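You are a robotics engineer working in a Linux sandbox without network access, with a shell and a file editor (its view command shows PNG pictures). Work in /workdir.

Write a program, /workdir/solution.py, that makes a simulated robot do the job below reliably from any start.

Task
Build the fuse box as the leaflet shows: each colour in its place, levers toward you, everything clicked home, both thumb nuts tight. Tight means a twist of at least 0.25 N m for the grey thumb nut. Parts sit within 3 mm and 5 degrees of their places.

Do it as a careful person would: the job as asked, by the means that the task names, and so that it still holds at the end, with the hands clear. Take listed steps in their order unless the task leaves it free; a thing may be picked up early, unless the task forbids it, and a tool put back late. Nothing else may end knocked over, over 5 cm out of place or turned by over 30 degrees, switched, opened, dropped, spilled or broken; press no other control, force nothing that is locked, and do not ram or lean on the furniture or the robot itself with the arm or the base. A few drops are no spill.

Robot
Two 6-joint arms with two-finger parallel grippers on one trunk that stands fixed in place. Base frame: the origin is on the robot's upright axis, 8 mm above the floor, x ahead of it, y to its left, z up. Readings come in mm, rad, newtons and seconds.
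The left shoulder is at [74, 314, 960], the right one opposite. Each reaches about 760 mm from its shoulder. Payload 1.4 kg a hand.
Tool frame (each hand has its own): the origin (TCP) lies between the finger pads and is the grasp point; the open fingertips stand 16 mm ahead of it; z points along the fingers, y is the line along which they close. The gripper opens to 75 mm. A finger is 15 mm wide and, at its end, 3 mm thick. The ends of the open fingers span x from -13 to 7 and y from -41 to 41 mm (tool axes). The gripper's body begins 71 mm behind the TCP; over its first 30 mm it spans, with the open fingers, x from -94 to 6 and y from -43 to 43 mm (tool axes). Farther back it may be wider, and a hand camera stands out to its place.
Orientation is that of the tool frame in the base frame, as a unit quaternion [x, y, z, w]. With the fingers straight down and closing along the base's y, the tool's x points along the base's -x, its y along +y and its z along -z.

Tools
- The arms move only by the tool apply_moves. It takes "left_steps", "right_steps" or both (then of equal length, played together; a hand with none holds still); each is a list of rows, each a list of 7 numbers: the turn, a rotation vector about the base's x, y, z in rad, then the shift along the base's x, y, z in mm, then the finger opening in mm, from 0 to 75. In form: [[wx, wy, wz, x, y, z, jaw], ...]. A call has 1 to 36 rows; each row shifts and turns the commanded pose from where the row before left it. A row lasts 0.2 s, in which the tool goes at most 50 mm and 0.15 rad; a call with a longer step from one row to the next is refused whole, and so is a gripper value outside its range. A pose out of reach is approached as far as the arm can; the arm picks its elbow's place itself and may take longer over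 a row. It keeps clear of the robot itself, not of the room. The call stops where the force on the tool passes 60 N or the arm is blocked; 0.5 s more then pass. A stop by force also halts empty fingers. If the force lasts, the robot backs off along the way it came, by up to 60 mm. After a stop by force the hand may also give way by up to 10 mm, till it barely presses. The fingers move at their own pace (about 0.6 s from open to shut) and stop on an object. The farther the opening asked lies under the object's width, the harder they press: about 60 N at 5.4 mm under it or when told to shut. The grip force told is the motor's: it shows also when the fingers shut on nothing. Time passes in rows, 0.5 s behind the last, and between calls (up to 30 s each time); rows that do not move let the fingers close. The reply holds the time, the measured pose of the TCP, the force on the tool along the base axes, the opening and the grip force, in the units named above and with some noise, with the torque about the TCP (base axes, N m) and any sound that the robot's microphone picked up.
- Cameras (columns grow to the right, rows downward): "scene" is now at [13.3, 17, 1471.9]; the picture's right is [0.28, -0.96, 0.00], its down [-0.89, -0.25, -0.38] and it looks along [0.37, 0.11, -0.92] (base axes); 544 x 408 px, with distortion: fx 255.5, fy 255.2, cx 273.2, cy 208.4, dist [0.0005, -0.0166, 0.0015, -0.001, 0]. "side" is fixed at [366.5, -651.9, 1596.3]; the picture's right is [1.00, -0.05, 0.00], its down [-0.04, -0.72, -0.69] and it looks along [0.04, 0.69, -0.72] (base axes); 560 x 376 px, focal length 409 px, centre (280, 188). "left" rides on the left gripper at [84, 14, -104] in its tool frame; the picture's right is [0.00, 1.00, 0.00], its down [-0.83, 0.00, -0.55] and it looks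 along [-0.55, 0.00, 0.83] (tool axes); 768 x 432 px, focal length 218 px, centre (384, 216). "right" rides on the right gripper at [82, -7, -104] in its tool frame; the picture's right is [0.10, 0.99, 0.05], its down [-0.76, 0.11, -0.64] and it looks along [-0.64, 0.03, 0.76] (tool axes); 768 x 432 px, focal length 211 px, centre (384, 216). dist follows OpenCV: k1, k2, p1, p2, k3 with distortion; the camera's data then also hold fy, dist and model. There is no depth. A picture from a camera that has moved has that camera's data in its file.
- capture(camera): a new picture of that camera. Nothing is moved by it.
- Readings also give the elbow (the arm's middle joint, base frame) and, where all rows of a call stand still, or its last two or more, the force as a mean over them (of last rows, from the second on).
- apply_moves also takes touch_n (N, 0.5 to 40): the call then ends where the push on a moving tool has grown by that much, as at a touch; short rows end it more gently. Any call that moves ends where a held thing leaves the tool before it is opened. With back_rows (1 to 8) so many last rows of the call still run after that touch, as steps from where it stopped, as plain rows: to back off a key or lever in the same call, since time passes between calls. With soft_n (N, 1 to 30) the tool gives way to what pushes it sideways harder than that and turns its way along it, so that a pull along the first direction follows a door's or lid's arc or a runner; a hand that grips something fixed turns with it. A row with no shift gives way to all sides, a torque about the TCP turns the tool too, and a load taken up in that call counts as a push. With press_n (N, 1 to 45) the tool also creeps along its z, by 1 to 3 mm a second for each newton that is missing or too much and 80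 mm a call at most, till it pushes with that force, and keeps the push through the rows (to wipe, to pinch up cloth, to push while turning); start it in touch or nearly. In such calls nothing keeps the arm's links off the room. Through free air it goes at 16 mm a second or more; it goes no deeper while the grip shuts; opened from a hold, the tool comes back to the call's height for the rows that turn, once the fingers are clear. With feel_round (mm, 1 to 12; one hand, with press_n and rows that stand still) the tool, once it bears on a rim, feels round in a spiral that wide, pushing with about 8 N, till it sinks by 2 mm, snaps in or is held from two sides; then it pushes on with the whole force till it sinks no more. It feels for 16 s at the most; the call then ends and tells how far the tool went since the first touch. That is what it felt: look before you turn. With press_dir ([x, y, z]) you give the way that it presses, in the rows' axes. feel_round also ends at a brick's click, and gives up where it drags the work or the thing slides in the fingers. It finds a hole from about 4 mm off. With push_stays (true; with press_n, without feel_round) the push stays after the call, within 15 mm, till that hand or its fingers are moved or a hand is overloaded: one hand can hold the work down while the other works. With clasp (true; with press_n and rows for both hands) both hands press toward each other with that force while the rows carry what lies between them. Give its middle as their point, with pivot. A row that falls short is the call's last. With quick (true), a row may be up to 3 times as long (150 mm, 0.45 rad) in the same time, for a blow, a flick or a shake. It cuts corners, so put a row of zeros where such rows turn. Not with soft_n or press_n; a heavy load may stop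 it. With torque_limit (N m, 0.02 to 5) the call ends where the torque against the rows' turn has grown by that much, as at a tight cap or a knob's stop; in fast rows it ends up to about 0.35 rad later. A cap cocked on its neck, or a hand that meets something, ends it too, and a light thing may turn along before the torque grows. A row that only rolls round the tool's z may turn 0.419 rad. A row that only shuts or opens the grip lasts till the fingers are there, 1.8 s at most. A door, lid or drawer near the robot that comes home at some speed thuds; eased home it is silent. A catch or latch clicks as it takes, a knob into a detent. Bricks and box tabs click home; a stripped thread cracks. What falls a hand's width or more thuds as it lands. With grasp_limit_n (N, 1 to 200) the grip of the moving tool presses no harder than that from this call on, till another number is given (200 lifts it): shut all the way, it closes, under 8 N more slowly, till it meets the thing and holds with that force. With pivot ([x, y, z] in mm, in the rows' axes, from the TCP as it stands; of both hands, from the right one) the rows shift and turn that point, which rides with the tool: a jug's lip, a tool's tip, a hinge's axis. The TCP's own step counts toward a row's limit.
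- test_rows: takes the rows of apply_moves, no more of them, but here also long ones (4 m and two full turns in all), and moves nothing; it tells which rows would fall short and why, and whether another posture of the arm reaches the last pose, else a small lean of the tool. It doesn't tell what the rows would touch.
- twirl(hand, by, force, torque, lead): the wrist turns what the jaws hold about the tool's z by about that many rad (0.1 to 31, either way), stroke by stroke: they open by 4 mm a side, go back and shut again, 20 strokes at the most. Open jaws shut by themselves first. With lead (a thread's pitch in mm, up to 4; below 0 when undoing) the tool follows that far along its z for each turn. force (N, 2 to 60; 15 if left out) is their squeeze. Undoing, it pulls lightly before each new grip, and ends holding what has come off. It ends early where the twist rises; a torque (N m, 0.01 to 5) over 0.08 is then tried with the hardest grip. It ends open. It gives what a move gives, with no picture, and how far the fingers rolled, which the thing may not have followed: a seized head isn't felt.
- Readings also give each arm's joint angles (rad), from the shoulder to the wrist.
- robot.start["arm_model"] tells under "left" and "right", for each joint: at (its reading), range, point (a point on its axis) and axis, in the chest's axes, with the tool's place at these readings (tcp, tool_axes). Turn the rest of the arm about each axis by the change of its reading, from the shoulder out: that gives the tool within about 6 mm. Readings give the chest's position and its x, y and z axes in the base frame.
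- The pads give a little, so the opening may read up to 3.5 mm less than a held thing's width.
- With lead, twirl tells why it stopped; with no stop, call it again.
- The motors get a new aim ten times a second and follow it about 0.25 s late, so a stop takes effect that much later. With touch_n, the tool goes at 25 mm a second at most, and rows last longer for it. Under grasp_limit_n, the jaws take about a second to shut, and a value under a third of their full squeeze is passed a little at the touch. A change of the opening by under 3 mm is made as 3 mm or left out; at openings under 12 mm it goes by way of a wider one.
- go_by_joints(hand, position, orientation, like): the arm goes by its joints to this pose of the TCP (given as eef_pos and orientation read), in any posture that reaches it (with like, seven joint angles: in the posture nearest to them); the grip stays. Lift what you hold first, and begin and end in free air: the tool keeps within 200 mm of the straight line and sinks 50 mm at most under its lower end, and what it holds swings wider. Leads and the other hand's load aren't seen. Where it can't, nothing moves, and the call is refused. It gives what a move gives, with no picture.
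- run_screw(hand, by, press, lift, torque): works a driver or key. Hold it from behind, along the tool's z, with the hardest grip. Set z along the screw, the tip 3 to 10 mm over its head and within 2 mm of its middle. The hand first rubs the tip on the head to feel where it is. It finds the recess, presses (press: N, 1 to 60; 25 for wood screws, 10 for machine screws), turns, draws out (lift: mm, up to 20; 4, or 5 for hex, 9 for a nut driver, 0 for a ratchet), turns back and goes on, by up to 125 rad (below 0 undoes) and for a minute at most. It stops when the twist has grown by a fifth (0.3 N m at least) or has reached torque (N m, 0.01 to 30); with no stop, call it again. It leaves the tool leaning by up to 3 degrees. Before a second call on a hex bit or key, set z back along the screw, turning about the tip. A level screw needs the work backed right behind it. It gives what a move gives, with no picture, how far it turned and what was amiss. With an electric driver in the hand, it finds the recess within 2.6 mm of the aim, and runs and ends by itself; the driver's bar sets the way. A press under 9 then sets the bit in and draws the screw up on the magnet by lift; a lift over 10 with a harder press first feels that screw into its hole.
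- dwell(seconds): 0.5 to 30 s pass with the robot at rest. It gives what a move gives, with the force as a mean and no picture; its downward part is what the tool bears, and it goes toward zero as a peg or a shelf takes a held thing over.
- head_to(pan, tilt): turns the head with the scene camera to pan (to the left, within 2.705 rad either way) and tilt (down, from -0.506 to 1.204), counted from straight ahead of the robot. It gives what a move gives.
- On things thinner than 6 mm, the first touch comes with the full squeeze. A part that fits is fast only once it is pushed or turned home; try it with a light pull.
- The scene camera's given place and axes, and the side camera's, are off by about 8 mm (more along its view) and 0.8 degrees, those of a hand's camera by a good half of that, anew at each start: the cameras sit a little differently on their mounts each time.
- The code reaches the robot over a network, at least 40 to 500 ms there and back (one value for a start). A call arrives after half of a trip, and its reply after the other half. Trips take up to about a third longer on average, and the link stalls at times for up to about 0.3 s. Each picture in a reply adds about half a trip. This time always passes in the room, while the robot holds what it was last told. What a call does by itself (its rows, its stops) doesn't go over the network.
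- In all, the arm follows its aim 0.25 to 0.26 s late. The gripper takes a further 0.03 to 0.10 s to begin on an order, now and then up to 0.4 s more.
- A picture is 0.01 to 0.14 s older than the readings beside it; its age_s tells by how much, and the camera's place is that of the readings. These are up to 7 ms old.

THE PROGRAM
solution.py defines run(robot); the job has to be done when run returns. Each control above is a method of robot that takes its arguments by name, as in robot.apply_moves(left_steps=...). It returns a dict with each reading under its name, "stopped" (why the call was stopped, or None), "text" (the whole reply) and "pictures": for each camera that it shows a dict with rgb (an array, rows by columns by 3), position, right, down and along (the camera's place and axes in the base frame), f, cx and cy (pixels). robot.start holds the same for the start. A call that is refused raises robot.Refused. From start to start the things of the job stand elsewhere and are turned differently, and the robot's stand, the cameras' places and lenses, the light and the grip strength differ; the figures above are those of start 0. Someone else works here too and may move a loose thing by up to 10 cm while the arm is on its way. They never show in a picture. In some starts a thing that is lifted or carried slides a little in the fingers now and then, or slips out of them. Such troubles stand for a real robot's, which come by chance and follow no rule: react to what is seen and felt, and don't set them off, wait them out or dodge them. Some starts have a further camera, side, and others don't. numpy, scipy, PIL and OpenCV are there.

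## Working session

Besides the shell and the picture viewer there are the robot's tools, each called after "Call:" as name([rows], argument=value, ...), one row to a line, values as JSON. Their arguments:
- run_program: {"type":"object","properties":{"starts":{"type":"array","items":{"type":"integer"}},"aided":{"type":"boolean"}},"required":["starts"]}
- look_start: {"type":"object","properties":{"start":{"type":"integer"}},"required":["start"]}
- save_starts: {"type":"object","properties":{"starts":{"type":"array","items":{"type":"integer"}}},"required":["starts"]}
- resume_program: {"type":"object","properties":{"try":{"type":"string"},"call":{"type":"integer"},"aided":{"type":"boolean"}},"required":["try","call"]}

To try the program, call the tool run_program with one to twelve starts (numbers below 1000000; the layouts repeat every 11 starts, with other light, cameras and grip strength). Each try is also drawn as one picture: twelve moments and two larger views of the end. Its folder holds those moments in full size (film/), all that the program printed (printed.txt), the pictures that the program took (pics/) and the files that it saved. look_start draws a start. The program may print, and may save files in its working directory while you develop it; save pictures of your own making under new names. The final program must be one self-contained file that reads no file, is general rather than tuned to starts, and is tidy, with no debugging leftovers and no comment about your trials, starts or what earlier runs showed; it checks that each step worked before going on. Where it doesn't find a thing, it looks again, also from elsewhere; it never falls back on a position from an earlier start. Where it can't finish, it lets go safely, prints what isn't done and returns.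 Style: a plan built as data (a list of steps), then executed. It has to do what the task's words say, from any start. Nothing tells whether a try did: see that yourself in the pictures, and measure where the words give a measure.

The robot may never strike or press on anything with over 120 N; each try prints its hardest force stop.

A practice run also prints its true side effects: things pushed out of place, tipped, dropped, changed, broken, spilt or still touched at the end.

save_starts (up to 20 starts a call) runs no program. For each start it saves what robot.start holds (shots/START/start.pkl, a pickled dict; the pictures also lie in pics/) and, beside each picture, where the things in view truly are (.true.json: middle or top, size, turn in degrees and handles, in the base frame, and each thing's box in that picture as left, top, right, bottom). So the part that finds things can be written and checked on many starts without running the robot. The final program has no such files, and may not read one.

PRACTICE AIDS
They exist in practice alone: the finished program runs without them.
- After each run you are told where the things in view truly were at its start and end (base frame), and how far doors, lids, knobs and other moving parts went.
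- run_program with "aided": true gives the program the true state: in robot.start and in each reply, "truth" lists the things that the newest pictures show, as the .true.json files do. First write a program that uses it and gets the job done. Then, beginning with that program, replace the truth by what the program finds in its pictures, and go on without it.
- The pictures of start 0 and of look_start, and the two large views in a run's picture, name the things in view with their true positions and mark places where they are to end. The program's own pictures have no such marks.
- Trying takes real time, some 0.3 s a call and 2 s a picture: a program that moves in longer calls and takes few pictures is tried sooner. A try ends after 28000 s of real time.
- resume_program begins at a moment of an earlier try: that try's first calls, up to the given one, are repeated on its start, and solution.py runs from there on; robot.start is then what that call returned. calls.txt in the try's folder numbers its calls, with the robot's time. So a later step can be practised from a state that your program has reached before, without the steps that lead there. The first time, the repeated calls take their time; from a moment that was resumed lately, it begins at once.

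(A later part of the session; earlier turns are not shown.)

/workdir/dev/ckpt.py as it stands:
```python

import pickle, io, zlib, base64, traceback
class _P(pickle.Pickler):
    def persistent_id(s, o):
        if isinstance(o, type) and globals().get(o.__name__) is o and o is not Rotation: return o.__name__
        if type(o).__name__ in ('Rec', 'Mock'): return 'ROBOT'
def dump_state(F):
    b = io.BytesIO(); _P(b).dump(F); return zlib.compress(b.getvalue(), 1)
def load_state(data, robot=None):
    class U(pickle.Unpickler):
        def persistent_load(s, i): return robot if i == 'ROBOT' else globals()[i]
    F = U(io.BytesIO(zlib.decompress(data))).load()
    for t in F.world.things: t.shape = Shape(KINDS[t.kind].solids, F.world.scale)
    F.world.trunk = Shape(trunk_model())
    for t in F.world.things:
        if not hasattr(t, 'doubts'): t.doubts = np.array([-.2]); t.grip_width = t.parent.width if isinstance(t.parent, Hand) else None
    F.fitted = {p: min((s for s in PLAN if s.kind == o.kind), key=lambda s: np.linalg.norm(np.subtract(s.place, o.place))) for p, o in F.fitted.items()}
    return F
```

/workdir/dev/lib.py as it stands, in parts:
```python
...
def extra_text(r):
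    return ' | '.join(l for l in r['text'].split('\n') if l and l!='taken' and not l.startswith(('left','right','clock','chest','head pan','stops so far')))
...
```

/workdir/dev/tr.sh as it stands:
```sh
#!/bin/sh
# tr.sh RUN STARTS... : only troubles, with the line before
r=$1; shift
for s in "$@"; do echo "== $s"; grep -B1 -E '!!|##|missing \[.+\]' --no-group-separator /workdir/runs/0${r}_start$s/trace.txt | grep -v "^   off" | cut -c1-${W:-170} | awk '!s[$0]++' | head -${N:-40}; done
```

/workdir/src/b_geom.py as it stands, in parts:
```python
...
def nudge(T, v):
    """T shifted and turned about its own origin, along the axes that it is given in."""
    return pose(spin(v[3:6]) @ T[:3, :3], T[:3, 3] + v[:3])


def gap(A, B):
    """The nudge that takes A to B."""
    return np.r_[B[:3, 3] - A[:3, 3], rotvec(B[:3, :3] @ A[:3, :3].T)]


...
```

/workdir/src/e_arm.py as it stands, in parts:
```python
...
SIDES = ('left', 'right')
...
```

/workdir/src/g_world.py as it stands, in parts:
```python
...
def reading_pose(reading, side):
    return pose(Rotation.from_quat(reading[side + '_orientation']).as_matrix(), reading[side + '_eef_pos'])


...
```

Call:
run_program(starts=[22,23,24,25,26,27,28,29,30,31,32], aided=true)

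```text
start 22: the simulator could not run this start; take another

start 23: the program ran to its end; ended at 2701 s after 1381 calls; force stops 0; side effects: none; picture: runs/019_start23/film.png
truly, at the start (base frame, mm): cable grommet middle [428.0, -105.0, 751.0], turned 107.0 degrees; cable grommet middle [538.0, -176.0, 751.0], turned -116.0 degrees; brown comb busbar middle [650.0, 429.0, 736.0], turned 101.0 degrees; blue comb busbar middle [648.0, 246.0, 757.0], turned 104.0 degrees; fuse box cover middle [624.0, -45.0, 772.0], turned 97.0 degrees; green earth bar middle [417.0, 7.0, 750.0], turned -86.0 degrees; residual current switch middle [491.0, 668.0, 760.0], turned 128.0 degrees; twenty amp breaker middle [361.0, 394.0, 778.0], turned 109.0 degrees; sixteen amp breaker middle [465.0, 421.0, 778.0], turned -61.0 degrees; ten amp breaker middle [461.0, 466.0, 777.0], turned 107.0 degrees; sixteen amp breaker middle [348.0, 498.0, 778.0], turned -97.0 degrees; twenty amp breaker middle [485.0, 513.0, 778.0], turned 98.0 degrees; ten amp breaker middle [464.0, 554.0, 777.0], turned 108.0 degrees; sixteen amp breaker middle [357.0, 449.0, 778.0], turned -80.0 degrees; two amp breaker middle [345.0, 584.0, 777.0], turned 47.0 degrees; night rate contactor middle [280.0, 528.0, 749.0], turned -170.0 degrees
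truly, at the end (base frame, mm): cable grommet middle [537.0, 300.0, 759.0], turned -79.0 degrees; cable grommet middle [554.0, 213.0, 759.0], turned 101.0 degrees; brown comb busbar middle [662.0, 431.0, 736.0], turned 100.0 degrees; blue comb busbar middle [504.0, 248.0, 798.0], turned -79.0 degrees; fuse box cover middle [466.0, 242.0, 798.0], turned -79.0 degrees; green earth bar middle [403.0, 229.0, 770.0], turned -79.0 degrees; residual current switch middle [449.0, 320.0, 789.0], turned -80.0 degrees; twenty amp breaker middle [455.0, 294.0, 788.0], turned -79.0 degrees; sixteen amp breaker middle [465.0, 241.0, 788.0], turned -79.0 degrees; ten amp breaker middle [461.0, 258.0, 787.0], turned -79.0 degrees; sixteen amp breaker middle [475.0, 188.0, 788.0], turned -79.0 degrees; twenty amp breaker middle [468.0, 223.0, 788.0], turned -79.0 degrees; ten amp breaker middle [472.0, 206.0, 787.0], turned -79.0 degrees; sixteen amp breaker middle [458.0, 276.0, 788.0], turned -79.0 degrees; two amp breaker middle [478.0, 171.0, 787.0], turned -79.0 degrees; night rate contactor middle [482.0, 153.0, 786.0], turned -79.0 degrees
failed brown busbar 819
failed nut 1379
calls 1382 cpu 300

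start 24: the program ran to its end; ended at 3639 s after 1986 calls; force stops 0; side effects: none; picture: runs/019_start24/film.png
truly, at the start (base frame, mm): cable grommet middle [475.0, -156.0, 755.0], turned -104.0 degrees; cable grommet middle [452.0, -276.0, 755.0], turned -90.0 degrees; brown comb busbar middle [594.0, 171.0, 761.0], turned -77.0 degrees; blue comb busbar middle [533.0, 405.0, 749.0], turned 107.0 degrees; fuse box cover middle [614.0, -104.0, 776.0], turned 99.0 degrees; green earth bar middle [428.0, -102.0, 754.0], turned 94.0 degrees; residual current switch middle [506.0, 566.0, 764.0], turned 114.0 degrees; twenty amp breaker middle [455.0, 365.0, 782.0], turned -41.0 degrees; sixteen amp breaker middle [426.0, 493.0, 782.0], turned 113.0 degrees; ten amp breaker middle [472.0, 324.0, 781.0], turned -38.0 degrees; sixteen amp breaker middle [324.0, 453.0, 782.0], turned 103.0 degrees; twenty amp breaker middle [314.0, 485.0, 782.0], turned -72.0 degrees; ten amp breaker middle [363.0, 296.0, 781.0], turned -59.0 degrees; sixteen amp breaker middle [448.0, 423.0, 782.0], turned 117.0 degrees; two amp breaker middle [362.0, 364.0, 781.0], turned 92.0 degrees; night rate contactor middle [335.0, 405.0, 780.0], turned 102.0 degrees
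truly, at the end (base frame, mm): cable grommet middle [554.0, 123.0, 763.0], turned -80.0 degrees; cable grommet middle [539.0, 211.0, 763.0], turned 100.0 degrees; brown comb busbar middle [426.0, 146.0, 802.0], turned 100.0 degrees; blue comb busbar middle [505.0, 160.0, 802.0], turned -80.0 degrees; fuse box cover middle [466.0, 154.0, 802.0], turned -80.0 degrees; green earth bar middle [404.0, 142.0, 774.0], turned 100.0 degrees; residual current switch middle [452.0, 231.0, 793.0], turned -80.0 degrees; twenty amp breaker middle [469.0, 135.0, 792.0], turned -80.0 degrees; sixteen amp breaker middle [475.0, 100.0, 792.0], turned -80.0 degrees; ten amp breaker middle [472.0, 118.0, 791.0], turned -80.0 degrees; sixteen amp breaker middle [459.0, 188.0, 792.0], turned -80.0 degrees; twenty amp breaker middle [456.0, 205.0, 792.0], turned -80.0 degrees; ten amp breaker middle [462.0, 170.0, 791.0], turned -80.0 degrees; sixteen amp breaker middle [465.0, 153.0, 792.0], turned -80.0 degrees; two amp breaker middle [478.0, 82.0, 791.0], turned -80.0 degrees; night rate contactor middle [481.0, 65.0, 790.0], turned -80.0 degrees
failed nut 1809
failed nut 1984
calls 1987 cpu 334

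start 25: the program ran to its end; ended at 1459 s after 838 calls; force stops 0; side effects: none; picture: runs/019_start25/film.png
truly, at the start (base frame, mm): cable grommet middle [361.0, -408.0, 751.0], turned -108.0 degrees; cable grommet middle [482.0, -541.0, 743.0], turned 160.0 degrees; brown comb busbar middle [634.0, -120.0, 757.0], turned -100.0 degrees; blue comb busbar middle [657.0, -143.0, 746.0], turned 80.0 degrees; fuse box cover middle [555.0, -375.0, 771.0], turned 79.0 degrees; green earth bar middle [374.0, -330.0, 749.0], turned 168.0 degrees; residual current switch middle [740.0, 267.0, 760.0], turned 111.0 degrees; twenty amp breaker middle [592.0, 111.0, 777.0], turned -88.0 degrees; sixteen amp breaker middle [502.0, 209.0, 777.0], turned 97.0 degrees; ten amp breaker middle [510.0, 291.0, 776.0], turned -107.0 degrees; sixteen amp breaker middle [499.0, 175.0, 777.0], turned -86.0 degrees; twenty amp breaker middle [598.0, 161.0, 777.0], turned 68.0 degrees; ten amp breaker middle [503.0, 136.0, 776.0], turned -80.0 degrees; sixteen amp breaker middle [482.0, 60.0, 777.0], turned -112.0 degrees; two amp breaker middle [609.0, 55.0, 776.0], turned -69.0 degrees; night rate contactor middle [616.0, 221.0, 775.0], turned 98.0 degrees
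truly, at the end (base frame, mm): cable grommet middle [629.0, -84.0, 759.0], turned 78.0 degrees; cable grommet middle [608.0, -165.0, 759.0], turned -104.0 degrees; brown comb busbar middle [635.0, -121.0, 757.0], turned -100.0 degrees; blue comb busbar middle [658.0, -143.0, 746.0], turned 80.0 degrees; fuse box cover middle [556.0, -376.0, 771.0], turned 79.0 degrees; green earth bar middle [486.0, -91.0, 769.0], turned 76.0 degrees; residual current switch middle [581.0, -82.0, 772.0], turned -14.0 degrees; twenty amp breaker middle [315.0, -3.0, 769.0], turned 175.0 degrees; sixteen amp breaker middle [503.0, 208.0, 777.0], turned 96.0 degrees; ten amp breaker middle [511.0, 290.0, 776.0], turned -107.0 degrees; sixteen amp breaker middle [499.0, 174.0, 777.0], turned -86.0 degrees; twenty amp breaker middle [599.0, 161.0, 777.0], turned 68.0 degrees; ten amp breaker middle [504.0, 135.0, 776.0], turned -80.0 degrees; sixteen amp breaker middle [482.0, 59.0, 777.0], turned -112.0 degrees; two amp breaker middle [609.0, 54.0, 776.0], turned -69.0 degrees; night rate contactor middle [617.0, 221.0, 775.0], turned 98.0 degrees
failed switch 357
failed red 827
calls 839 cpu 252

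start 26: the simulator could not run this start; take another

start 27: the program ran to its end; ended at 3839 s after 1839 calls; force stops 0; side effects: none; picture: runs/019_start27/film.png
truly, at the start (base frame, mm): cable grommet middle [357.0, -424.0, 753.0], turned -65.0 degrees; cable grommet middle [393.0, -521.0, 751.0], turned -64.0 degrees; brown comb busbar middle [633.0, -94.0, 748.0], turned 80.0 degrees; blue comb busbar middle [693.0, -148.0, 739.0], turned -98.0 degrees; fuse box cover middle [534.0, -397.0, 773.0], turned 79.0 degrees; green earth bar middle [364.0, -316.0, 752.0], turned -68.0 degrees; residual current switch middle [650.0, 247.0, 761.0], turned 60.0 degrees; twenty amp breaker middle [454.0, 107.0, 779.0], turned -103.0 degrees; sixteen amp breaker middle [570.0, 175.0, 778.0], turned 95.0 degrees; ten amp breaker middle [485.0, 248.0, 778.0], turned 93.0 degrees; sixteen amp breaker middle [461.0, 146.0, 778.0], turned -116.0 degrees; twenty amp breaker middle [542.0, 21.0, 779.0], turned 71.0 degrees; ten amp breaker middle [470.0, 192.0, 778.0], turned -100.0 degrees; sixteen amp breaker middle [442.0, 37.0, 778.0], turned -115.0 degrees; two amp breaker middle [557.0, 128.0, 777.0], turned -101.0 degrees; night rate contactor middle [548.0, 78.0, 777.0], turned 72.0 degrees
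truly, at the end (base frame, mm): cable grommet middle [557.0, -62.0, 761.0], turned -98.0 degrees; cable grommet middle [546.0, -144.0, 761.0], turned 82.0 degrees; brown comb busbar middle [439.0, -88.0, 797.0], turned -98.0 degrees; blue comb busbar middle [513.0, -98.0, 797.0], turned 82.0 degrees; fuse box cover middle [477.0, -91.0, 797.0], turned -98.0 degrees; green earth bar middle [418.0, -84.0, 771.0], turned 83.0 degrees; residual current switch middle [436.0, 393.0, 753.0], turned -33.0 degrees; twenty amp breaker middle [483.0, -43.0, 788.0], turned -98.0 degrees; sixteen amp breaker middle [469.0, -142.0, 788.0], turned -98.0 degrees; ten amp breaker middle [471.0, -126.0, 787.0], turned -98.0 degrees; sixteen amp breaker middle [476.0, -92.0, 788.0], turned -98.0 degrees; twenty amp breaker middle [474.0, -109.0, 788.0], turned -98.0 degrees; ten amp breaker middle [478.0, -76.0, 787.0], turned -98.0 degrees; sixteen amp breaker middle [480.0, -59.0, 788.0], turned -98.0 degrees; two amp breaker middle [467.0, -159.0, 787.0], turned -98.0 degrees; night rate contactor middle [464.0, -175.0, 786.0], turned -98.0 degrees
failed switch 443
failed nut 1837
calls 1840 cpu 384

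start 28: the program ran to its end; ended at 3182 s after 1361 calls; force stops 0; side effects: none; picture: runs/019_start28/film.png
truly, at the start (base frame, mm): cable grommet middle [470.0, -217.0, 750.0], turned 25.0 degrees; cable grommet middle [501.0, -328.0, 750.0], turned -145.0 degrees; brown comb busbar middle [641.0, 88.0, 754.0], turned 93.0 degrees; blue comb busbar middle [682.0, 110.0, 756.0], turned -79.0 degrees; fuse box cover middle [665.0, -181.0, 771.0], turned 99.0 degrees; green earth bar middle [465.0, -131.0, 749.0], turned -58.0 degrees; residual current switch middle [601.0, 426.0, 759.0], turned -17.0 degrees; twenty amp breaker middle [366.0, 446.0, 778.0], turned 104.0 degrees; sixteen amp breaker middle [418.0, 238.0, 777.0], turned -115.0 degrees; ten amp breaker middle [522.0, 362.0, 777.0], turned 82.0 degrees; sixteen amp breaker middle [515.0, 255.0, 777.0], turned 110.0 degrees; twenty amp breaker middle [464.0, 405.0, 778.0], turned -82.0 degrees; ten amp breaker middle [512.0, 315.0, 777.0], turned 101.0 degrees; sixteen amp breaker middle [412.0, 290.0, 777.0], turned -87.0 degrees; two amp breaker middle [387.0, 333.0, 776.0], turned 120.0 degrees; night rate contactor middle [345.0, 373.0, 750.0], turned -173.0 degrees
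truly, at the end (base frame, mm): cable grommet middle [647.0, -49.0, 758.0], turned -83.0 degrees; cable grommet middle [637.0, 41.0, 758.0], turned -83.0 degrees; brown comb busbar middle [710.0, -10.0, 754.0], turned 80.0 degrees; blue comb busbar middle [744.0, 9.0, 756.0], turned -83.0 degrees; fuse box cover middle [331.0, -217.0, 763.0], turned 99.0 degrees; green earth bar middle [499.0, -21.0, 769.0], turned 97.0 degrees; residual current switch middle [551.0, 67.0, 788.0], turned -83.0 degrees; twenty amp breaker middle [555.0, 40.0, 788.0], turned -83.0 degrees; sixteen amp breaker middle [561.0, -13.0, 787.0], turned -83.0 degrees; ten amp breaker middle [685.0, 260.0, 750.0], turned 29.0 degrees; sixteen amp breaker middle [690.0, 8.0, 764.0], turned 169.0 degrees; twenty amp breaker middle [550.0, 307.0, 750.0], turned -7.0 degrees; ten amp breaker middle [559.0, 4.0, 787.0], turned -84.0 degrees; sixteen amp breaker middle [557.0, 22.0, 787.0], turned -84.0 degrees; two amp breaker middle [618.0, 330.0, 750.0], turned 35.0 degrees; night rate contactor middle [243.0, 166.0, 741.0], turned 151.0 degrees
failed red 609
failed yellow 649
failed blue 700
failed green 726
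failed orange 767
failed brown busbar 1001
failed blue busbar 1277
failed cover 1348
calls 1362 cpu 428

start 29: the program ran to its end; ended at 2941 s after 1559 calls; force stops 0; side effects: none; picture: runs/019_start29/film.png
truly, at the start (base frame, mm): cable grommet middle [393.0, -257.0, 753.0], turned -164.0 degrees; cable grommet middle [483.0, -413.0, 745.0], turned 161.0 degrees; brown comb busbar middle [599.0, 19.0, 758.0], turned -88.0 degrees; blue comb busbar middle [699.0, -107.0, 739.0], turned 92.0 degrees; fuse box cover middle [582.0, -243.0, 773.0], turned 95.0 degrees; green earth bar middle [384.0, -212.0, 750.0], turned 44.0 degrees; residual current switch middle [609.0, 402.0, 761.0], turned 106.0 degrees; twenty amp breaker middle [406.0, 241.0, 779.0], turned 79.0 degrees; sixteen amp breaker middle [399.0, 332.0, 778.0], turned 107.0 degrees; ten amp breaker middle [416.0, 380.0, 778.0], turned 107.0 degrees; sixteen amp breaker middle [533.0, 232.0, 778.0], turned -88.0 degrees; twenty amp breaker middle [408.0, 278.0, 779.0], turned -88.0 degrees; ten amp breaker middle [412.0, 168.0, 778.0], turned -93.0 degrees; sixteen amp breaker middle [534.0, 266.0, 778.0], turned 90.0 degrees; two amp breaker middle [509.0, 190.0, 777.0], turned -71.0 degrees; night rate contactor middle [527.0, 329.0, 777.0], turned -72.0 degrees
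truly, at the end (base frame, mm): cable grommet middle [555.0, 60.0, 760.0], turned -90.0 degrees; cable grommet middle [556.0, -23.0, 760.0], turned 91.0 degrees; brown comb busbar middle [441.0, 18.0, 797.0], turned -90.0 degrees; blue comb busbar middle [699.0, -107.0, 739.0], turned 92.0 degrees; fuse box cover middle [479.0, 18.0, 797.0], turned -89.0 degrees; green earth bar middle [420.0, 17.0, 771.0], turned 90.0 degrees; residual current switch middle [478.0, 93.0, 789.0], turned -90.0 degrees; twenty amp breaker middle [478.0, 1.0, 788.0], turned -90.0 degrees; sixteen amp breaker middle [478.0, 51.0, 788.0], turned -90.0 degrees; ten amp breaker middle [479.0, -15.0, 787.0], turned -90.0 degrees; sixteen amp breaker middle [479.0, -32.0, 788.0], turned -89.0 degrees; twenty amp breaker middle [478.0, 68.0, 788.0], turned -90.0 degrees; ten amp breaker middle [478.0, 35.0, 787.0], turned -90.0 degrees; sixteen amp breaker middle [478.0, 18.0, 788.0], turned -90.0 degrees; two amp breaker middle [479.0, -49.0, 787.0], turned -89.0 degrees; night rate contactor middle [479.0, -66.0, 786.0], turned -89.0 degrees
failed blue busbar 982
calls 1560 cpu 330

start 30: the simulator could not run this start; take another

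start 31: the program ran to its end; ended at 3417 s after 1750 calls; force stops 0; side effects: fb grommet1 on the floor; picture: runs/019_start31/film.png
truly, at the start (base frame, mm): cable grommet middle [460.0, -110.0, 749.0], turned -40.0 degrees; cable grommet middle [460.0, -175.0, 749.0], turned -36.0 degrees; brown comb busbar middle [628.0, 208.0, 744.0], turned -76.0 degrees; blue comb busbar middle [690.0, 209.0, 739.0], turned -84.0 degrees; fuse box cover middle [634.0, -35.0, 769.0], turned 101.0 degrees; green earth bar middle [457.0, -30.0, 748.0], turned 102.0 degrees; residual current switch middle [567.0, 587.0, 757.0], turned 179.0 degrees; twenty amp breaker middle [502.0, 445.0, 775.0], turned -78.0 degrees; sixteen amp breaker middle [387.0, 358.0, 775.0], turned -87.0 degrees; ten amp breaker middle [485.0, 487.0, 774.0], turned -97.0 degrees; sixteen amp breaker middle [494.0, 383.0, 775.0], turned -56.0 degrees; twenty amp breaker middle [372.0, 482.0, 775.0], turned -81.0 degrees; ten amp breaker middle [392.0, 423.0, 774.0], turned 78.0 degrees; sixteen amp breaker middle [365.0, 512.0, 775.0], turned -82.0 degrees; two amp breaker middle [359.0, 571.0, 774.0], turned 113.0 degrees; night rate contactor middle [463.0, 537.0, 773.0], turned 104.0 degrees
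truly, at the end (base frame, mm): cable grommet middle [314.0, -566.0, -2.0], turned -156.0 degrees; cable grommet middle [550.0, 278.0, 756.0], turned 100.0 degrees; brown comb busbar middle [329.0, -22.0, 735.0], turned -141.0 degrees; blue comb busbar middle [519.0, 230.0, 794.0], turned -80.0 degrees; fuse box cover middle [482.0, 224.0, 794.0], turned -80.0 degrees; green earth bar middle [423.0, 213.0, 767.0], turned 101.0 degrees; residual current switch middle [468.0, 298.0, 785.0], turned -79.0 degrees; twenty amp breaker middle [484.0, 206.0, 784.0], turned -80.0 degrees; sixteen amp breaker middle [490.0, 173.0, 784.0], turned -81.0 degrees; ten amp breaker middle [487.0, 190.0, 783.0], turned -80.0 degrees; sixteen amp breaker middle [481.0, 223.0, 784.0], turned -80.0 degrees; twenty amp breaker middle [472.0, 273.0, 784.0], turned -79.0 degrees; ten amp breaker middle [478.0, 240.0, 783.0], turned -80.0 degrees; sixteen amp breaker middle [475.0, 256.0, 784.0], turned -80.0 degrees; two amp breaker middle [493.0, 156.0, 783.0], turned -80.0 degrees; night rate contactor middle [496.0, 140.0, 783.0], turned -80.0 degrees
failed grommet 197
failed brown busbar 1108
calls 1751 cpu 329

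start 32: the simulator could not run this start; take another
```

```bash
cd /workdir; ls -d runs/019*; wc -l runs/019*/trace.txt; N=26 W=130 dev/tr.sh 19 23 24 25
```

```text
runs/019_start22
runs/019_start23
runs/019_start24
runs/019_start25
runs/019_start26
runs/019_start27
runs/019_start28
runs/019_start29
runs/019_start30
runs/019_start31
runs/019_start32
    0 runs/019_start22/trace.txt
  114 runs/019_start23/trace.txt
  136 runs/019_start24/trace.txt
   47 runs/019_start25/trace.txt
    0 runs/019_start26/trace.txt
  157 runs/019_start27/trace.txt
  136 runs/019_start28/trace.txt
  123 runs/019_start29/trace.txt
    0 runs/019_start30/trace.txt
  145 runs/019_start31/trace.txt
    0 runs/019_start32/trace.txt
  858 total
== 23
[139] earth bar pick c1.3 l at[0,0,7] yy z[0.0,0.0,-1.0] sk0 lean1
[141] !! earth bar: the earth bar is not where it was
[190] switch drag c12.3 l from[-418.0,117.0,13.0] by[0.0,-80.0,0.0] at[-18.0,-35.0,38.0] lean16
[194] !! switch: the switch is another way round
[194] switch drag c12.3 l from[-423.0,113.0,14.0] by[0.0,-80.0,0.0] at[18.0,35.0,38.0] lean16
[204] !! switch: the switch is not where it was
[729] brown busbar pick c32.8 l at[-27,7,-9] yx z[0.0,-0.8,-0.6] sk0 lean37
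[744] !! brown busbar: the fingers shut to 0.0 mm, not 23.6 mm
[762] brown busbar pick c32.4 l at[27,7,-7] yx z[0.0,-0.8,0.6] sk0 lean34
[764] !! brown busbar: the brown busbar is not where it was
[786] nut lay c3.0 [350.0,0.0]
[795] !! brown busbar: no way to bring it is found
[803] !! brown busbar: no way to bring it is found
[811] !! brown busbar: no way to bring it is found
[819] !! brown busbar: no way to bring it is found
## failed brown busbar 819
[857] nut drag c12.9 l from[123.0,118.0,6.0] by[-120.0,-0.0,0.0] at[4.0,10.0,20.0] lean31
[867] !! cover: the nut is not where it was
[1115] !! nut [-0.1   0.19  0.03] [ 6.  1. -2.] 25.8 False [-0.2,-0.3,17.0] [3.0,-176.0,-1.9] [-1.3,5.0,0.7] [-0.3,0.0,1.6]
[1121] !! nut [0.03 0.02 0.06] [-3.  1. -3.] 25.8 False [-0.2,-0.3,17.1] [3.0,-176.7,-2.2] [-2.0,5.4,0.7] [-0.3,0.0,1.6]
[1127] !! nut [ 0.05 -0.01  0.06] [3. 0. 0.] 25.9 False [-0.3,-0.4,17.5] [3.5,-177.5,-2.9] [-2.3,5.7,0.7] [-0.3,0.0,1.6]
[1133] !! nut [-0.02  0.21  0.05] [ 6.  1. -1.] 25.8 False [-0.3,-0.4,18.0] [3.4,-177.8,-3.3] [-2.7,6.0,0.7] [-0.3,0.0,1.7]
[1139] !! nut [-0.16  0.04  0.02] [ 4.  2. -2.] 25.4 False [-0.3,-0.5,18.5] [3.7,-178.2,-3.4] [-3.1,6.4,0.7] [-0.3,0.0,1.7]
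[1145] !! nut [-0.17  0.06  0.07] [ 4.  3. -1.] 25.8 False [-0.3,-0.5,19.0] [3.8,-178.3,-3.2] [-3.4,6.6,0.7] [-0.3,0.0,1.7]
[1151] !! nut [-0.14  0.26  0.07] [ 6.  1. -1.] 25.9 False [-0.4,-0.5,19.4] [3.6,-178.5,-3.1] [-3.9,6.9,0.7] [-0.3,0.0,1.8]
[1157] !! nut [0.06 0.02 0.03] [ 6.  1. -2.] 25.8 False [-0.4,-0.5,19.8] [4.0,-178.4,-3.4] [-4.2,7.1,0.7] [-0.3,0.0,1.8]
== 24
[583] red fit c0.0
[610] !! red: the left arm fell short
[1101] nut drag c14.9 l from[132.0,145.0,6.0] by[-40.0,0.0,0.0] at[3.0,10.0,21.0] lean36
[1110] !! cover: the nut is not where it was
[1182] strip pick c9.5 r at[0,0,7] yy z[0.0,0.0,-1.0] sk0 lean0
[1188] !! strip: the fingers do not get round the strip
[1209] strip pick c2.2 l at[0,0,10] yy z[0.3,0.0,-1.0] sk0 lean15
[1215] !! strip: the fingers do not get round the strip
[1353] !! nut: the left arm fell short
[1372] !! nut [-0.05 -0.16  0.06] [ 4. -0.  2.] 25.6 False [-2.0,-0.6,14.6] [87.2,156.2,4.0] [-4.5,-2.9,0.5] [-0.2,-0.0,-1.4]
[1378] !! nut [-0.01 -0.11  0.04] [3. 0. 2.] 25.9 False [-2.1,-0.5,15.0] [87.2,156.4,3.9] [-5.2,-2.4,0.5] [-0.2,-0.0,-1.4]
[1384] !! nut [-0.14  0.05  0.05] [4. 0. 4.] 26.2 False [-2.1,-0.6,15.4] [87.0,156.3,4.1] [-5.8,-1.9,0.5] [-0.2,-0.0,-1.3]
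[1390] !! nut [-0.17  0.08  0.06] [4. 0. 4.] 25.6 False [-2.2,-0.5,15.9] [87.0,156.2,4.4] [-6.0,-1.4,0.5] [-0.2,-0.0,-1.3]
[1396] !! nut [-0.01  0.02  0.04] [ 4. -0.  4.] 25.6 False [-2.2,-0.5,16.4] [86.8,156.5,4.4] [-6.4,-0.9,0.5] [-0.2,-0.0,-1.2]
[1402] !! nut [-0.07  0.26  0.06] [ 2. -0.  5.] 26.2 False [-2.2,-0.5,16.8] [86.6,156.0,4.6] [-6.6,-0.5,0.5] [-0.2,-0.0,-1.2]
[1409] !! nut [-0.23  0.31  0.06] [5. 1. 5.] 25.6 False [-2.2,-0.6,17.4] [86.4,155.7,4.9] [-7.0,-0.0,0.5] [-0.3,-0.0,-1.2]
[1415] !! nut [ 0.05 -0.24 -0.07] [ 4. -0.  3.] 25.3 stopped in row 4 (left hand): the torque grew by the amount asked; the comman
[1429] !! final [0.0, np.float64(0.04), np.float64(0.04), np.float64(0.01), np.float64(0.04), np.float64(0.07), np.float64(0.06), 
[1436] !! nut [ 0.01 -0.03  0.04] [ 5. -1.  3.] 25.6 False [-2.4,-0.5,18.1] [86.1,155.3,6.0] [-7.1,0.5,0.5] [-0.3,-0.0,-1.1]
[1442] !! nut [-0.11  0.1   0.04] [ 6. -0.  1.] 25.6 False [-2.4,-0.5,18.3] [85.9,155.2,6.0] [-7.6,0.8,0.5] [-0.3,-0.0,-1.1]
[1447] !! nut [0.   0.09 0.05] [ 5. -0.  1.] 25.9 False [-2.5,-0.4,18.7] [86.1,155.2,5.8] [-7.7,0.9,0.5] [-0.3,-0.0,-1.1]
[1453] !! nut [-0.14  0.39  0.06] [4. 1. 4.] 25.3 False [-2.5,-0.4,19.2] [85.9,155.2,5.8] [-7.6,0.9,0.5] [-0.3,-0.0,-1.1]
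[1459] !! nut [-0.05  0.2   0.06] [5. 0. 3.] 25.6 False [-2.6,-0.4,19.7] [85.9,155.1,5.8] [-7.7,1.0,0.5] [-0.3,-0.0,-1.1]
[1466] !! nut [-0.07  0.38  0.11] [ 8. -0.  3.] 25.9 False [-2.6,-0.4,20.1] [85.6,155.2,5.8] [-7.6,1.0,0.5] [-0.3,-0.0,-1.0]
[1471] !! nut [ 0.04 -0.05  0.07] [ 4. -0.  1.] 25.6 False [-2.7,-0.4,20.5] [85.7,155.0,5.7] [-7.8,1.1,0.5] [-0.3,-0.0,-1.0]
[1476] !! nut [-0.1  -0.14  0.06] [ 6. -0. -0.] 25.6 False [-2.7,-0.3,20.9] [85.7,154.9,5.8] [-7.6,1.1,0.4] [-0.3,-0.0,-1.0]
== 25
[195] switch drag c15.1 l from[-399.0,166.0,15.0] by[0.0,-140.0,0.0] at[18.0,-25.0,34.0] lean45
[205] !! switch: the switch is not where it was
[213] switch pick c16.0 l at[15,-32,21] yz z[-0.7,0.7,0.0] sk0 lean50
[226] !! switch: the fingers do not get round the switch
[267] switch fit c0.0
[317] !! switch: the right arm fell short
[317] switch pick c2.5 l at[0,0,50] yx z[0.0,0.5,-0.9] sk0 lean30
[320] !! switch: the switch is not where it was
[348] !! switch: no way to bring it is found
[357] !! switch: no way to bring it is found
## failed switch 357
[492] red lay c12.4 [310.0,2.0]
[506] !! red: the red does not go into its place
[633] red lay c11.5 [310.0,-0.0]
[644] !! red: the red does not go into its place
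[644] red pick c4.8 l at[0,-34,23] yx z[0.0,0.5,-0.9] sk0 lean30
[650] !! red: the fingers do not get round the red
[773] red lay c11.8 [311.0,-1.0]
[784] !! red: the red does not go into its place
[796] red fit c0.0
[804] !! red: the left arm fell short
[804] red fit c2.2
[827] !! red: the left arm fell short
## failed red 827
[827] red lay c11.5 [310.0,0.0]
## calls 839 cpu 252
```

```bash
cd /workdir && cat > dev/tr.sh <<'E'
#!/bin/sh
# tr.sh RUN STARTS... : only troubles, with the line before
r=$1; shift
for s in "$@"; do echo "== $s"; grep -v -e "^   off" -e '!! nut \[' -e '!! final' /workdir/runs/0${r}_start$s/trace.txt | grep -B1 -E '!!|##|missing \[.+\]' --no-group-separator | sed -E 's/ c[0-9.]+//; s/\.0([],])/\1/g; s/!! [a-z ]*: (the )?/!! /' | cut -c1-${W:-110} | awk '!s[$0]++' | head -${N:-40}; done
E
ls runs/019_start22; cat runs/019_start22/printed.txt | tail -3; tail -2 runs/019_start22/calls.txt; N=60 dev/tr.sh 19 27 29 31; N=14 dev/tr.sh 19 28
```

```text
pics
printed.txt
solution.py
trace.txt
== 27
[97] grommet fit
[136] !! grommet is not home
[136] grommet pick r at[0,0,12] yy z[-0.3,0,-1] sk0 lean15
[138] !! grommet is not where it was
[146] grommet pick r at[0,0,18] yx z[0,-0.5,-0.9] sk0 lean29
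[148] !! grommet is not where it was
[331] switch lay [310,240]
[332] !! left arm stopped in row 7 (left hand): the held thing left the tool; the commanded pose is now the me
[332] !! switch has slipped out
[350] nut drag l from[-256,159,5] by[-40,-0,0] at[5,2,18] lean32
[360] !! nut is not where it was
[416] nut lay [290,-220]
[427] !! no way to bring it is found
[435] !! no way to bring it is found
[443] !! no way to bring it is found
## failed switch 443
[753] blue pick l at[2,0,51] yy z[-0.3,0,-1] sk0 lean50
[756] !! blue is not where it was
[808] blue fit
[938] !! blue is not home
[982] green pick l at[0,-13,50] yx z[0,0.3,-1] sk0 lean15
[985] !! green is not where it was
[1009] green lay [310,80]
[1010] !! left arm stopped in row 17 (left hand): the held thing left the tool; the commanded pose is now the 
[1010] !! green has slipped out
[1086] orange pick l at[0,0,50] yx z[0,-0.5,-0.9] sk0 lean30
[1089] !! orange is not where it was
[1226] brown busbar fit
[1249] !! no way to bring it is found
[1289] blue busbar drag l from[-504,218,-8] by[-0,-200,0] at[45,4,2] lean49
[1299] !! blue busbar is not where it was
[1317] blue busbar pick l at[-50,-4,2] yz z[0,1,0] sk0 lean0
[1319] !! blue busbar is not where it was
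[1403] cover pick r at[109,5,50] yx z[0,-0.3,-1] sk0 lean15
[1405] !! cover is not where it was
[1479] strip pick r at[0,0,9] yy z[0,0,-1] sk0 lean0
[1481] !! strip is not where it was
[1773] nut pick l at[0,0,18] yy z[0.7,0,-0.7] sk0 lean45
[1775] !! nut is another way round
[1775] !! no way to bring it is found
[1804] nut pick r at[0,0,11] yy z[0,0,-1] sk0 lean0
[1816] !! nut is another way round
[1816] nut lay [310,-220]
[1827] !! no way to bring it is found
[1835] nut pick r at[0,0,11] yy z[0,0,-1] sk0 lean0
[1837] !! nut is another way round
[1837] !! no way to bring it is found
## failed nut 1837
## calls 1840 cpu 384
== 29
[913] brown busbar fit
[941] !! no way to bring it is found
[950] !! no way to bring it is found
[958] !! no way to bring it is found
[966] !! no way to bring it is found
[974] !! no way to bring it is found
[982] !! no way to bring it is found
## failed blue busbar 982
[1184] nut fit
[1326] !! right arm fell short
[1353] !! right arm fell short
[1395] nut fit
## calls 1560 cpu 330
== 31
missing ['blue busbar'] scale 0.970
[123] grommet pick l at[0,0,11] yy z[0,0,-1] sk0 lean1
[126] !! grommet is not where it was
[156] blue pick l at[0,0,52] yy z[-0.5,0,-0.9] sk0 lean16
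[158] !! blue is not where it was
[158] !! no way to bring it is found
[166] grommet pick l at[0,-5,16] yx z[0,0.5,-0.9] sk0 lean49
[176] !! fingers shut to 0.0 mm, not 33.4 mm
[184] grommet pick l at[0,4,0] yx z[0,-0.9,0.5] sk0 lean30
[186] !! grommet is not where it was
[194] grommet pick r at[0,4,0] yx z[0,-0.9,0.5] sk0 lean30
[197] !! grommet is not where it was
## failed grommet 197
[647] red fit
[648] !! left arm fell short
[992] brown busbar pick l at[-51,7,2] yz z[0.5,-0.9,0] sk13 lean30
[1004] !! fingers shut to 11.0 mm, not 18.1 mm
[1012] brown busbar pick l at[-68,7,2] yz z[0.5,-0.9,0] sk6 lean30
[1024] !! left arm stopped in row 3 (left hand): the held thing left the tool; the commanded pose is now the m
[1024] !! brown busbar has slipped out
[1032] brown busbar pick l at[51,-5,2] yz z[-0.3,1,0] sk6 lean15
[1041] !! fingers shut to 10.8 mm, not 18.1 mm
[1049] brown busbar pick l at[68,-7,2] yz z[-0.5,0.9,0] sk-6 lean30
[1062] !! fingers shut to 12.1 mm, not 18.1 mm
[1102] brown busbar pick r at[51,-4,2] yz z[0,1,0] sk0 lean0
[1108] !! fingers do not get round the brown busbar
## failed brown busbar 1108
[1421] nut fit
[1567] !! right arm fell short
[1619] nut fit
## calls 1751 cpu 329
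== 28
[85] grommet pick l at[16,0,8] yy z[-0.3,0,-1] sk0 lean10
[87] !! grommet is not where it was
[584] red pick l at[0,0,55] yy z[0,0,-1] sk0 lean0
[586] !! left arm fell short
[586] red pick l at[0,0,55] yy z[0,0,-1] sk0 lean0
[591] !! fingers do not get round the red
[591] red pick l at[0,0,54] yx z[0,0.3,-1] sk0 lean15
[596] !! fingers do not get round the red
[596] red pick l at[0,0,55] yy z[-0.5,0,-0.9] sk0 lean29
[602] !! fingers do not get round the red
[602] red pick l at[0,0,55] yy z[0.5,0,-0.9] sk0 lean30
[607] !! fingers do not get round the red
[607] red pick l at[0,0,25] yx z[0,0.3,-1] sk0 lean15
[609] !! red is not where it wastail: cannot open 'runs/019_start22/calls.txt' for reading: No such file or directory
```

```bash
cd /workdir && sed -n 38,119p dev/lib.py
```

```text
def extra_text(r):
    return ' | '.join(l for l in r['text'].split('\n') if l and l!='taken' and not l.startswith(('left','right','clock','chest','head pan','stops so far')))
def calls(L,a,b,name=None):
    for e in L:
        if not a<=e['n']<=b: continue
        r=e['r']; kw=e['kw']
        if e['name']=='capture':
            s=''
            if name: s=' '.join(f"{t['centre']} y{t['yaw']:.0f} t{t['tilt']} {t['foot_top_z']}" for t in r.get('truth',[]) if name in t['name']).replace('.0','')
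            if 'things' in e:
                B=inv(e['things'][1][1]); s+=''.join(f" | {k} {fmt(B@T)} {n} {u:.2f}" for k,T,n,u,h in e['things'] if h)+f" base {e['things'][1][3]:.2f}"
            print(e['n'],'cap',kw['camera'][0],s); continue
        h=kw.get('hand') or ('left' if 'left_steps' in kw else 'right'); rows=np.array(kw.get(h+'_steps',[[0]*7]),float)
        print(e['n'],h[0],len(rows),rows[:,3:6].sum(0).round(1).tolist(),{k:v for k,v in kw.items() if 'steps' not in k and k!='press_dir'} or '','->',np.array(r[h+'_eef_pos']).tolist(),'F',np.round(r.get(h+'_mean force',r[h+'_wrist_force'])).astype(int).tolist(),'w',r[h+'_gripper_width'],extra_text(r)[:170])
def eview(e):
    c=e['kw']['camera']; v=View(decode(e['r']['pictures'][c]))
    if 'cam' in e: v.pose=e['cam']; v.develop(e['gain'],np.array([e['palette'][i] if n in GROUND else c for i,(n,c) in enumerate(PAINTS.items())],np.float32))
    return v
@cache
def kshape(k,s): return Shape(KINDS[k].solids,s)
def eitems(e):
    B=e['things'][0][1]
    return [(kshape(k,e['scale']),T) for k,T,*_ in e['things']]+[(Shape(fingers_model(w,range(3))+palm_model(w)),T) for T,w in e['hands'].values()]+[(Shape(table_model()),B),(Shape(leaflet_model(208,'white')),B@e['leaflet'])]
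def show(L,ns,name='a',win=(234,20,534,220),s=2,mode='side',cols=None):
    ims=[]; D={e['n']:e for e in L}
    for n in ns:
        e=D[n]; v=eview(e); x0,y0,x1,y1=win or (0,0,*v.size)
        up=lambda a:np.ascontiguousarray(cv2.resize(np.clip(a,0,255).astype(np.uint8),None,fx=s,fy=s,interpolation=cv2.INTER_CUBIC)[::-1,::-1])
        im=up(v.rgb[y0:y1,x0:x1]); more=[]
        if 'things' in e and mode!='raw':
            d=Drawing(v,eitems(e),(np.array([x0,y0]),np.array([x1,y1])),fine=max(int(s),1))
            if mode=='side': more=[up(d.rgb)]
            else:
                f=d.face[::-1,::-1]; m=(f!=np.roll(f,1,0))|(f!=np.roll(f,1,1)); m&=(np.add.outer(np.arange(len(m)),np.arange(m.shape[1]))%3==0); im[m]=(255,0,255)
        cv2.putText(im,str(n),(3,14),0,.5,(255,0,0),1); ims+=[im]+more
    sheet(ims,cols or 2,name)
def moves(L,name,tol=1.6):
    last=[]
    for e in L:
        if e['name']!='capture': continue
        for t in e['r'].get('truth',[]):
            if name in t['name'] and not any(np.abs(np.array(t['centre'])-c).max()<tol for c in last):
                last.append(t['centre']); print(e['n'],t['centre'],t['yaw'],t['tilt'],t['foot_top_z'])
def sounds(L): print([(e['n'],extra_text(e['r'])[:60]) for e in L if extra_text(e['r'])])
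def tcalls(L,a,b,name,ref=None):
    """compact calls; truth of the nearest `name` to the held part, in the frame of the truth `ref`=(name, kit xyz of its centre)"""
    out=[]; R=None
    for e in L:
        r=e['r']; kw=e['kw']
        if ref and 'things' in e:
            for t in r.get('truth',[]):
                if ref[0] in t['name']: B=e['things'][1][1]; R=pose(B[:3,:3],np.array(t['centre'])-B[:3,:3]@(np.array(ref[1])*e['scale']))
        if not a<=e['n']<=b: continue
        if e['name']=='capture':
            s=f"\n{e['n']} cap{kw['camera'][0]}"
            if 'things' in e:
                B=inv(e['things'][1][1]); H=[(k,T,n,u) for k,T,n,u,h in e['things'] if h]
                for k,T,n,u in H:
                    c=apply(T,kshape(k,e['scale']).middle); s+=f" est{apply(B,c).round(1).tolist()}{np.degrees(rotvec(B@T)).round(1).tolist()} {n}/{u:.2f}"
                    tt=[t for t in r.get('truth',[]) if name in t['name']]
                    if tt:
                        t=min(tt,key=lambda t:np.linalg.norm(t['centre']-c)); s+=f" true{(apply(inv(R),t['centre']) if R is not None else np.array(t['centre'])).round(1).tolist()} y{t['yaw']:.0f} t{t['tilt']}"
                s+=f" b{e['things'][1][3]:.2f}"
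            out.append(s.replace(', ',',')); continue
        h=kw.get('hand') or ('left' if 'left_steps' in kw else 'right'); rows=np.array(kw.get(h+'_steps',[[0]*7]),float)
        out.append(f" | {rows[:,3:6].sum(0).round().astype(int).tolist()}F{np.round(r.get(h+'_mean force',r[h+'_wrist_force'])).astype(int).tolist()}".replace(', ',',')+(f" w{r[h+'_gripper_width']}" if abs(rows[:,:6]).max()<1e-9 else '')+extra_text(r)[:70])
    print(''.join(out))
def crops(items,name='a',size=300,cols=4,mode='side',margin=10):
    """items: (entry, kind[, index]) -> real|model crops around that thing"""
    ims=[]
    for e,kind in items:
        v=eview(e); C=[T for k,T,*_ in e['things'] if k==kind]; T=min(C,key=lambda T:np.linalg.norm(T[:3,3]-apply(v.pose,[0,-30,150])))
        lo,hi=v.window([(kshape(kind,e['scale']),T)],margin); c=(lo+hi)//2; r=min(max(hi-lo)//2,214); c=np.clip(c,r,v.size-r); lo,hi=c-r,c+r
        up=lambda a:np.ascontiguousarray(cv2.resize(np.clip(a,0,255).astype(np.uint8),(size,size),interpolation=cv2.INTER_CUBIC)[::-1,::-1])
        im=up(v.rgb[lo[1]:hi[1],lo[0]:hi[0]]); cv2.putText(im,str(e['n']),(3,14),0,.5,(255,0,0),1); ims.append(im)
        if mode=='side': ims.append(up(Drawing(v,eitems(e),(lo,hi),fine=3).rgb))
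    sheet(ims,cols,name)
def near(L,kind,d=200):
    return [(e['n'],round(np.linalg.norm(T[:3,3]-e['cam'][:3,3])),round(float(u),2),(h or '-')[0]) for e in L if 'things' in e for k,T,n,u,h in e['things'] if k==kind and n>20 and np.linalg.norm(T[:3,3]-e['cam'][:3,3])<d]
exec(open('/workdir/dev/tune.py').read())
exec(open('/workdir/dev/det.py').read())
def cap(L,n): return min((e for e in L if 'things' in e),key=lambda e:abs(e['n']-n+.1))
```

```bash
cd /workdir && grep -B7 "\[586\] !!" runs/019_start28/trace.txt | cut -c1-140; ./q "
L=loadlog(19,28); calls(L,578,592); sounds(L)
"
```

```text
[482] yellow pick c4.0 r at[5,0,55] yy z[-0.7,0.0,-0.7] sk0 lean45
[495] yellow fit c0.0
   off [-0.1,-0.2,0.4] [0.0,-0.1,0.2] sup 0.37 base [-0.0,0.7,0.1] [-0.2,0.1,-0.0]
[539] blue pick c3.9 r at[5,0,55] yy z[-0.7,0.0,-0.7] sk0 lean45
[549] blue fit c0.0
   off [0.3,-0.2,0.5] [-0.1,-0.1,0.2] sup 0.36 base [-0.1,1.3,0.1] [-0.2,0.1,0.1]
[584] red pick c10.7 l at[0,0,55] yy z[0.0,0.0,-1.0] sk0 lean0
[586] !! red: the left arm fell short
578 r 5 [2.8, -7.2, -9.6]  -> [492.2, 65.8, 816.8] F [3, 0, 8] w 43.1 heard: snap
579 r 4 [-2.8, 7.2, 9.6]  -> [491.9, 67.1, 818.8] F [-9, -7, 0] w 43.1 
580 r 2 [0.0, 0.0, 0.0]  -> [491.3, 68.1, 818.3] F [-7, -4, 0] w 52.1 
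581 r 3 [-0.0, -0.0, 10.0]  -> [489.7, 67.3, 826.7] F [0, 0, -2] w 52.1 
582 r 4 [-0.1, -0.0, 21.0]  -> [491.5, 67.2, 849.3] F [-3, -2, 0] w 52.1 
583 cap r  base 0.47
584 r 26 [-239.2, -590.4, 119.5]  -> [251.7, -524.4, 965.6] F [2, -3, 1] w 52.1 
585 l 11 [215.1, -123.8, -133.8]  -> [468.2, 407.9, 845.4] F [-5, -2, 0] w 53.3 
586 l 28 [-3.2, -0.5, -9.2]  -> [460.3, 407.8, 832.1] F [-1, 0, 0] w 53.3 
587 cap l  base 0.44
588 cap l  base 0.45
589 l 4 [0.0, 0.0, -22.0]  -> [461.8, 412.3, 821.7] F [-2, -2, 20] w 53.3 
590 cap l  base 0.00
591 l 18 [-3.7, -1.1, 25.5]  -> [455.2, 405.7, 836.8] F [0, 0, 2] w 26.4 
592 cap l  base 0.52
[(254, 'heard: snap'), (331, 'heard: snap'), (395, 'heard: snap'), (450, 'heard: snap'), (532, 'heard: snap'), (578, 'heard: snap'), (1314, 'heard: thud')]
```

```bash
cd /workdir && ./q "
L=loadlog(19,28); np.set_printoptions(precision=2,suppress=True,linewidth=200)
D={e['n']:e for e in L}
print(np.cumsum(np.array(D[586]['kw']['left_steps']),0)[::2,:6])
moves(L,'ten amp')
F=ck(19,28,583); p=[p for p in F.world.parts if p.kind=='red' and p not in F.fitted][0]; print(fmt(p.pose)); print(D[586]['r']['left_joint angles'])
show(L,[587,588],win=(134,0,634,280),s=1)
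"
```

```text
[[  0.    -0.    -0.     0.     0.     0.  ]
 [  0.     0.    -0.13  -4.99  -3.99  -0.66]
 [  0.01   0.01  -0.39 -14.96  -9.74  -1.94]
 [  0.03   0.01  -0.65 -24.29 -12.63  -3.12]
 [  0.04   0.02  -0.91 -32.25 -12.94  -4.21]
 [  0.05   0.03  -1.17 -38.24 -11.16  -5.17]
 [  0.06   0.03  -1.43 -41.77  -7.89  -6.01]
 [  0.07   0.04  -1.7  -42.57  -3.86  -6.73]
 [  0.08   0.04  -1.96 -40.52   0.16  -7.33]
 [  0.09   0.04  -2.22 -35.74   3.41  -7.84]
 [  0.1    0.05  -2.48 -28.52   5.18  -8.27]
 [  0.11   0.05  -2.74 -19.33   4.86  -8.65]
 [  0.12   0.06  -3.    -8.8    1.96  -9.01]
 [  0.13   0.06  -3.13  -3.24  -0.54  -9.19]]
3 [522.0, 362.0, 777.0] 82.0 0 [741.0, 812.0]
3 [512.0, 315.0, 777.0] 101.0 0 [741.0, 812.0]
470 [511.0, 315.0, 793.0] 101.0 0 [758.0, 828.0]
473 [300.0, 220.0, 785.0] -109.0 1 [749.0, 821.0]
481 [302.0, 221.0, 768.0] -109.0 0 [732.0, 803.0]
494 [301.0, 219.0, 773.0] -110.0 1 [738.0, 809.0]
496 [487.0, 85.0, 872.0] -79.0 1 [837.0, 908.0]
508 [495.0, 87.0, 795.0] -79.0 1 [760.0, 831.0]
513 [494.0, 91.0, 793.0] -79.0 1 [757.0, 828.0]
528 [494.0, 92.0, 788.0] -79.0 0 [752.0, 823.0]
643 [520.0, 364.0, 777.0] 83.0 0 [741.0, 812.0]
721 [698.0, 186.0, 750.0] 124.0 90 [741.0, 759.0]
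721 [555.0, 2.0, 787.0] -82.0 0 [751.0, 822.0]
723 [698.0, 188.0, 751.0] -65.0 91 [741.0, 760.0]
725 [685.0, 260.0, 750.0] 140.0 90 [741.0, 759.0]
877 [557.0, 4.0, 787.0] -83.0 0 [751.0, 822.0]
923 [559.0, 4.0, 787.0] -84.0 0 [751.0, 822.0]
[451.5, 405.0, 743.3] [-0.3, 0.1, -81.6]
[-0.155, 0.607, 0.0, 1.632, 0.853, 1.576, -1.581]
```

View /workdir/v/a.png

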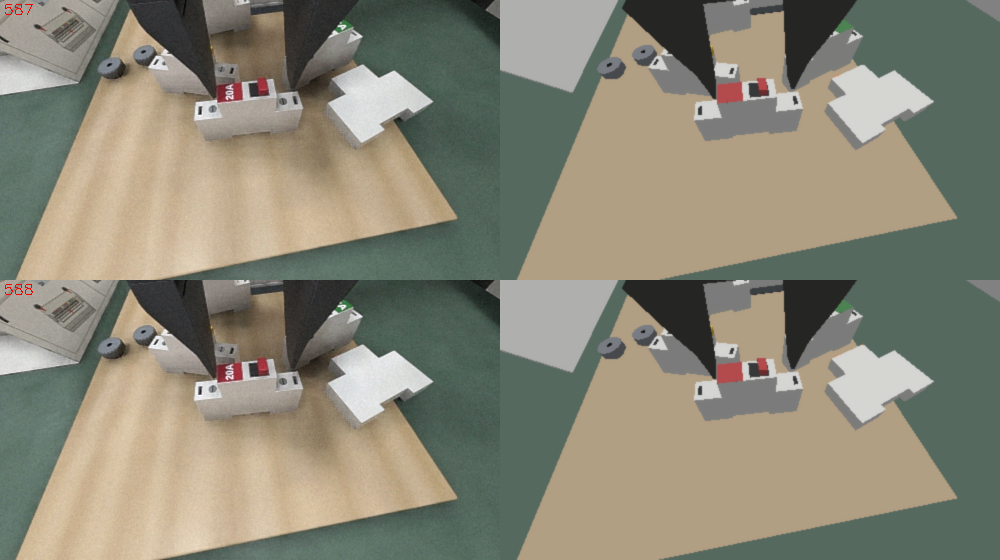

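```bash
cd /workdir && cat >> dev/lib.py <<'E'
def resid(L,start):
    """reading minus integrated command, per call"""
    out=[]; aim={}
    for e in L:
        r,kw=e['r'],e['kw']
        if not aim: aim={h:reading_pose(start or r,h) for h in SIDES}
        if e['name']!='apply_moves': continue
        h='left' if 'left_steps' in kw else 'right'
        for row in kw[h+'_steps']: aim[h]=nudge(aim[h],np.roll(row[:6],3))
        T=reading_pose(r,h); out.append((e['n'],h,gap(aim[h],T),np.array(r.get(h+'_mean force',r[h+'_wrist_force'])),extra_text(r)))
        if r['stopped']: aim[h]=T
    return out
E
sed -n 13,17p dev/lib.py; cat dev/rec.py; ./q "
import collections,re
C=collections.Counter()
for st in (23,24,25,27,28,29,31):
    L=loadlog(19,st)
    for e in L: C[re.sub(r'[-0-9.]+','#',extra_text(e['r']))]+=1
    pickle.dump(resid(L,None),open(f'/tmp/res{st}.pkl','wb'))
for k,v in C.items(): print(v,k[:400])
"
```

```text
def loadlog(run,start=None):
    L=[]
    for f in sorted(glob.glob(rundir(run,start)+'/log[0-9]*.pkl')): L+=pickle.load(open(f,'rb'))
    return L
def decode(p): return dict(p,rgb=cv2.imdecode(p['rgb'],1)[:,:,::-1].copy())

import pickle, time
class Rec:
    """dev only: records calls and replies in small files"""
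    def __init__(s, robot):
        s._r = robot; s.start = robot.start; s.Refused = robot.Refused; s.log = []; s.n = 0; s.part = 0; s.size = 0; s.tag = ''
        s._add('start', {}, robot.start)
    def _add(s, name, kw, r):
        d = {k: v for k, v in r.items() if k != 'pictures'}; d['pictures'] = {}
        for c, p in (r.get('pictures') or {}).items():
            q = dict(p); q['rgb'] = cv2.imencode('.jpg', np.asarray(p['rgb'])[:, :, ::-1], [cv2.IMWRITE_JPEG_QUALITY, 96, cv2.IMWRITE_JPEG_SAMPLING_FACTOR, cv2.IMWRITE_JPEG_SAMPLING_FACTOR_444])[1]
            d['pictures'][c] = q; s.size += q['rgb'].size
        s.log.append(dict(n=s.n, name=name, kw=kw, r=d, tag=s.tag)); s.n += 1; s.size += 3000
    def note(s, **kw):
        s.log[-1].update(kw)
    def flush(s):
        pickle.dump(s.log, open(f'log{s.part:02d}.pkl', 'wb')); s.part += 1; s.log = []; s.size = 0
    def __getattr__(s, name):
        def call(**kw):
            if s.size > 12e6: s.flush()
            r = getattr(s._r, name)(**kw); s._add(name, kw, r); return r
        return call
10638 
66 heard: snap
11 stopped in row # (left hand): the torque grew by the amount asked; the commanded pose is now the measured one
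4 stopped in row # (left hand): the held thing left the tool; the commanded pose is now the measured one
2 heard: thud
```

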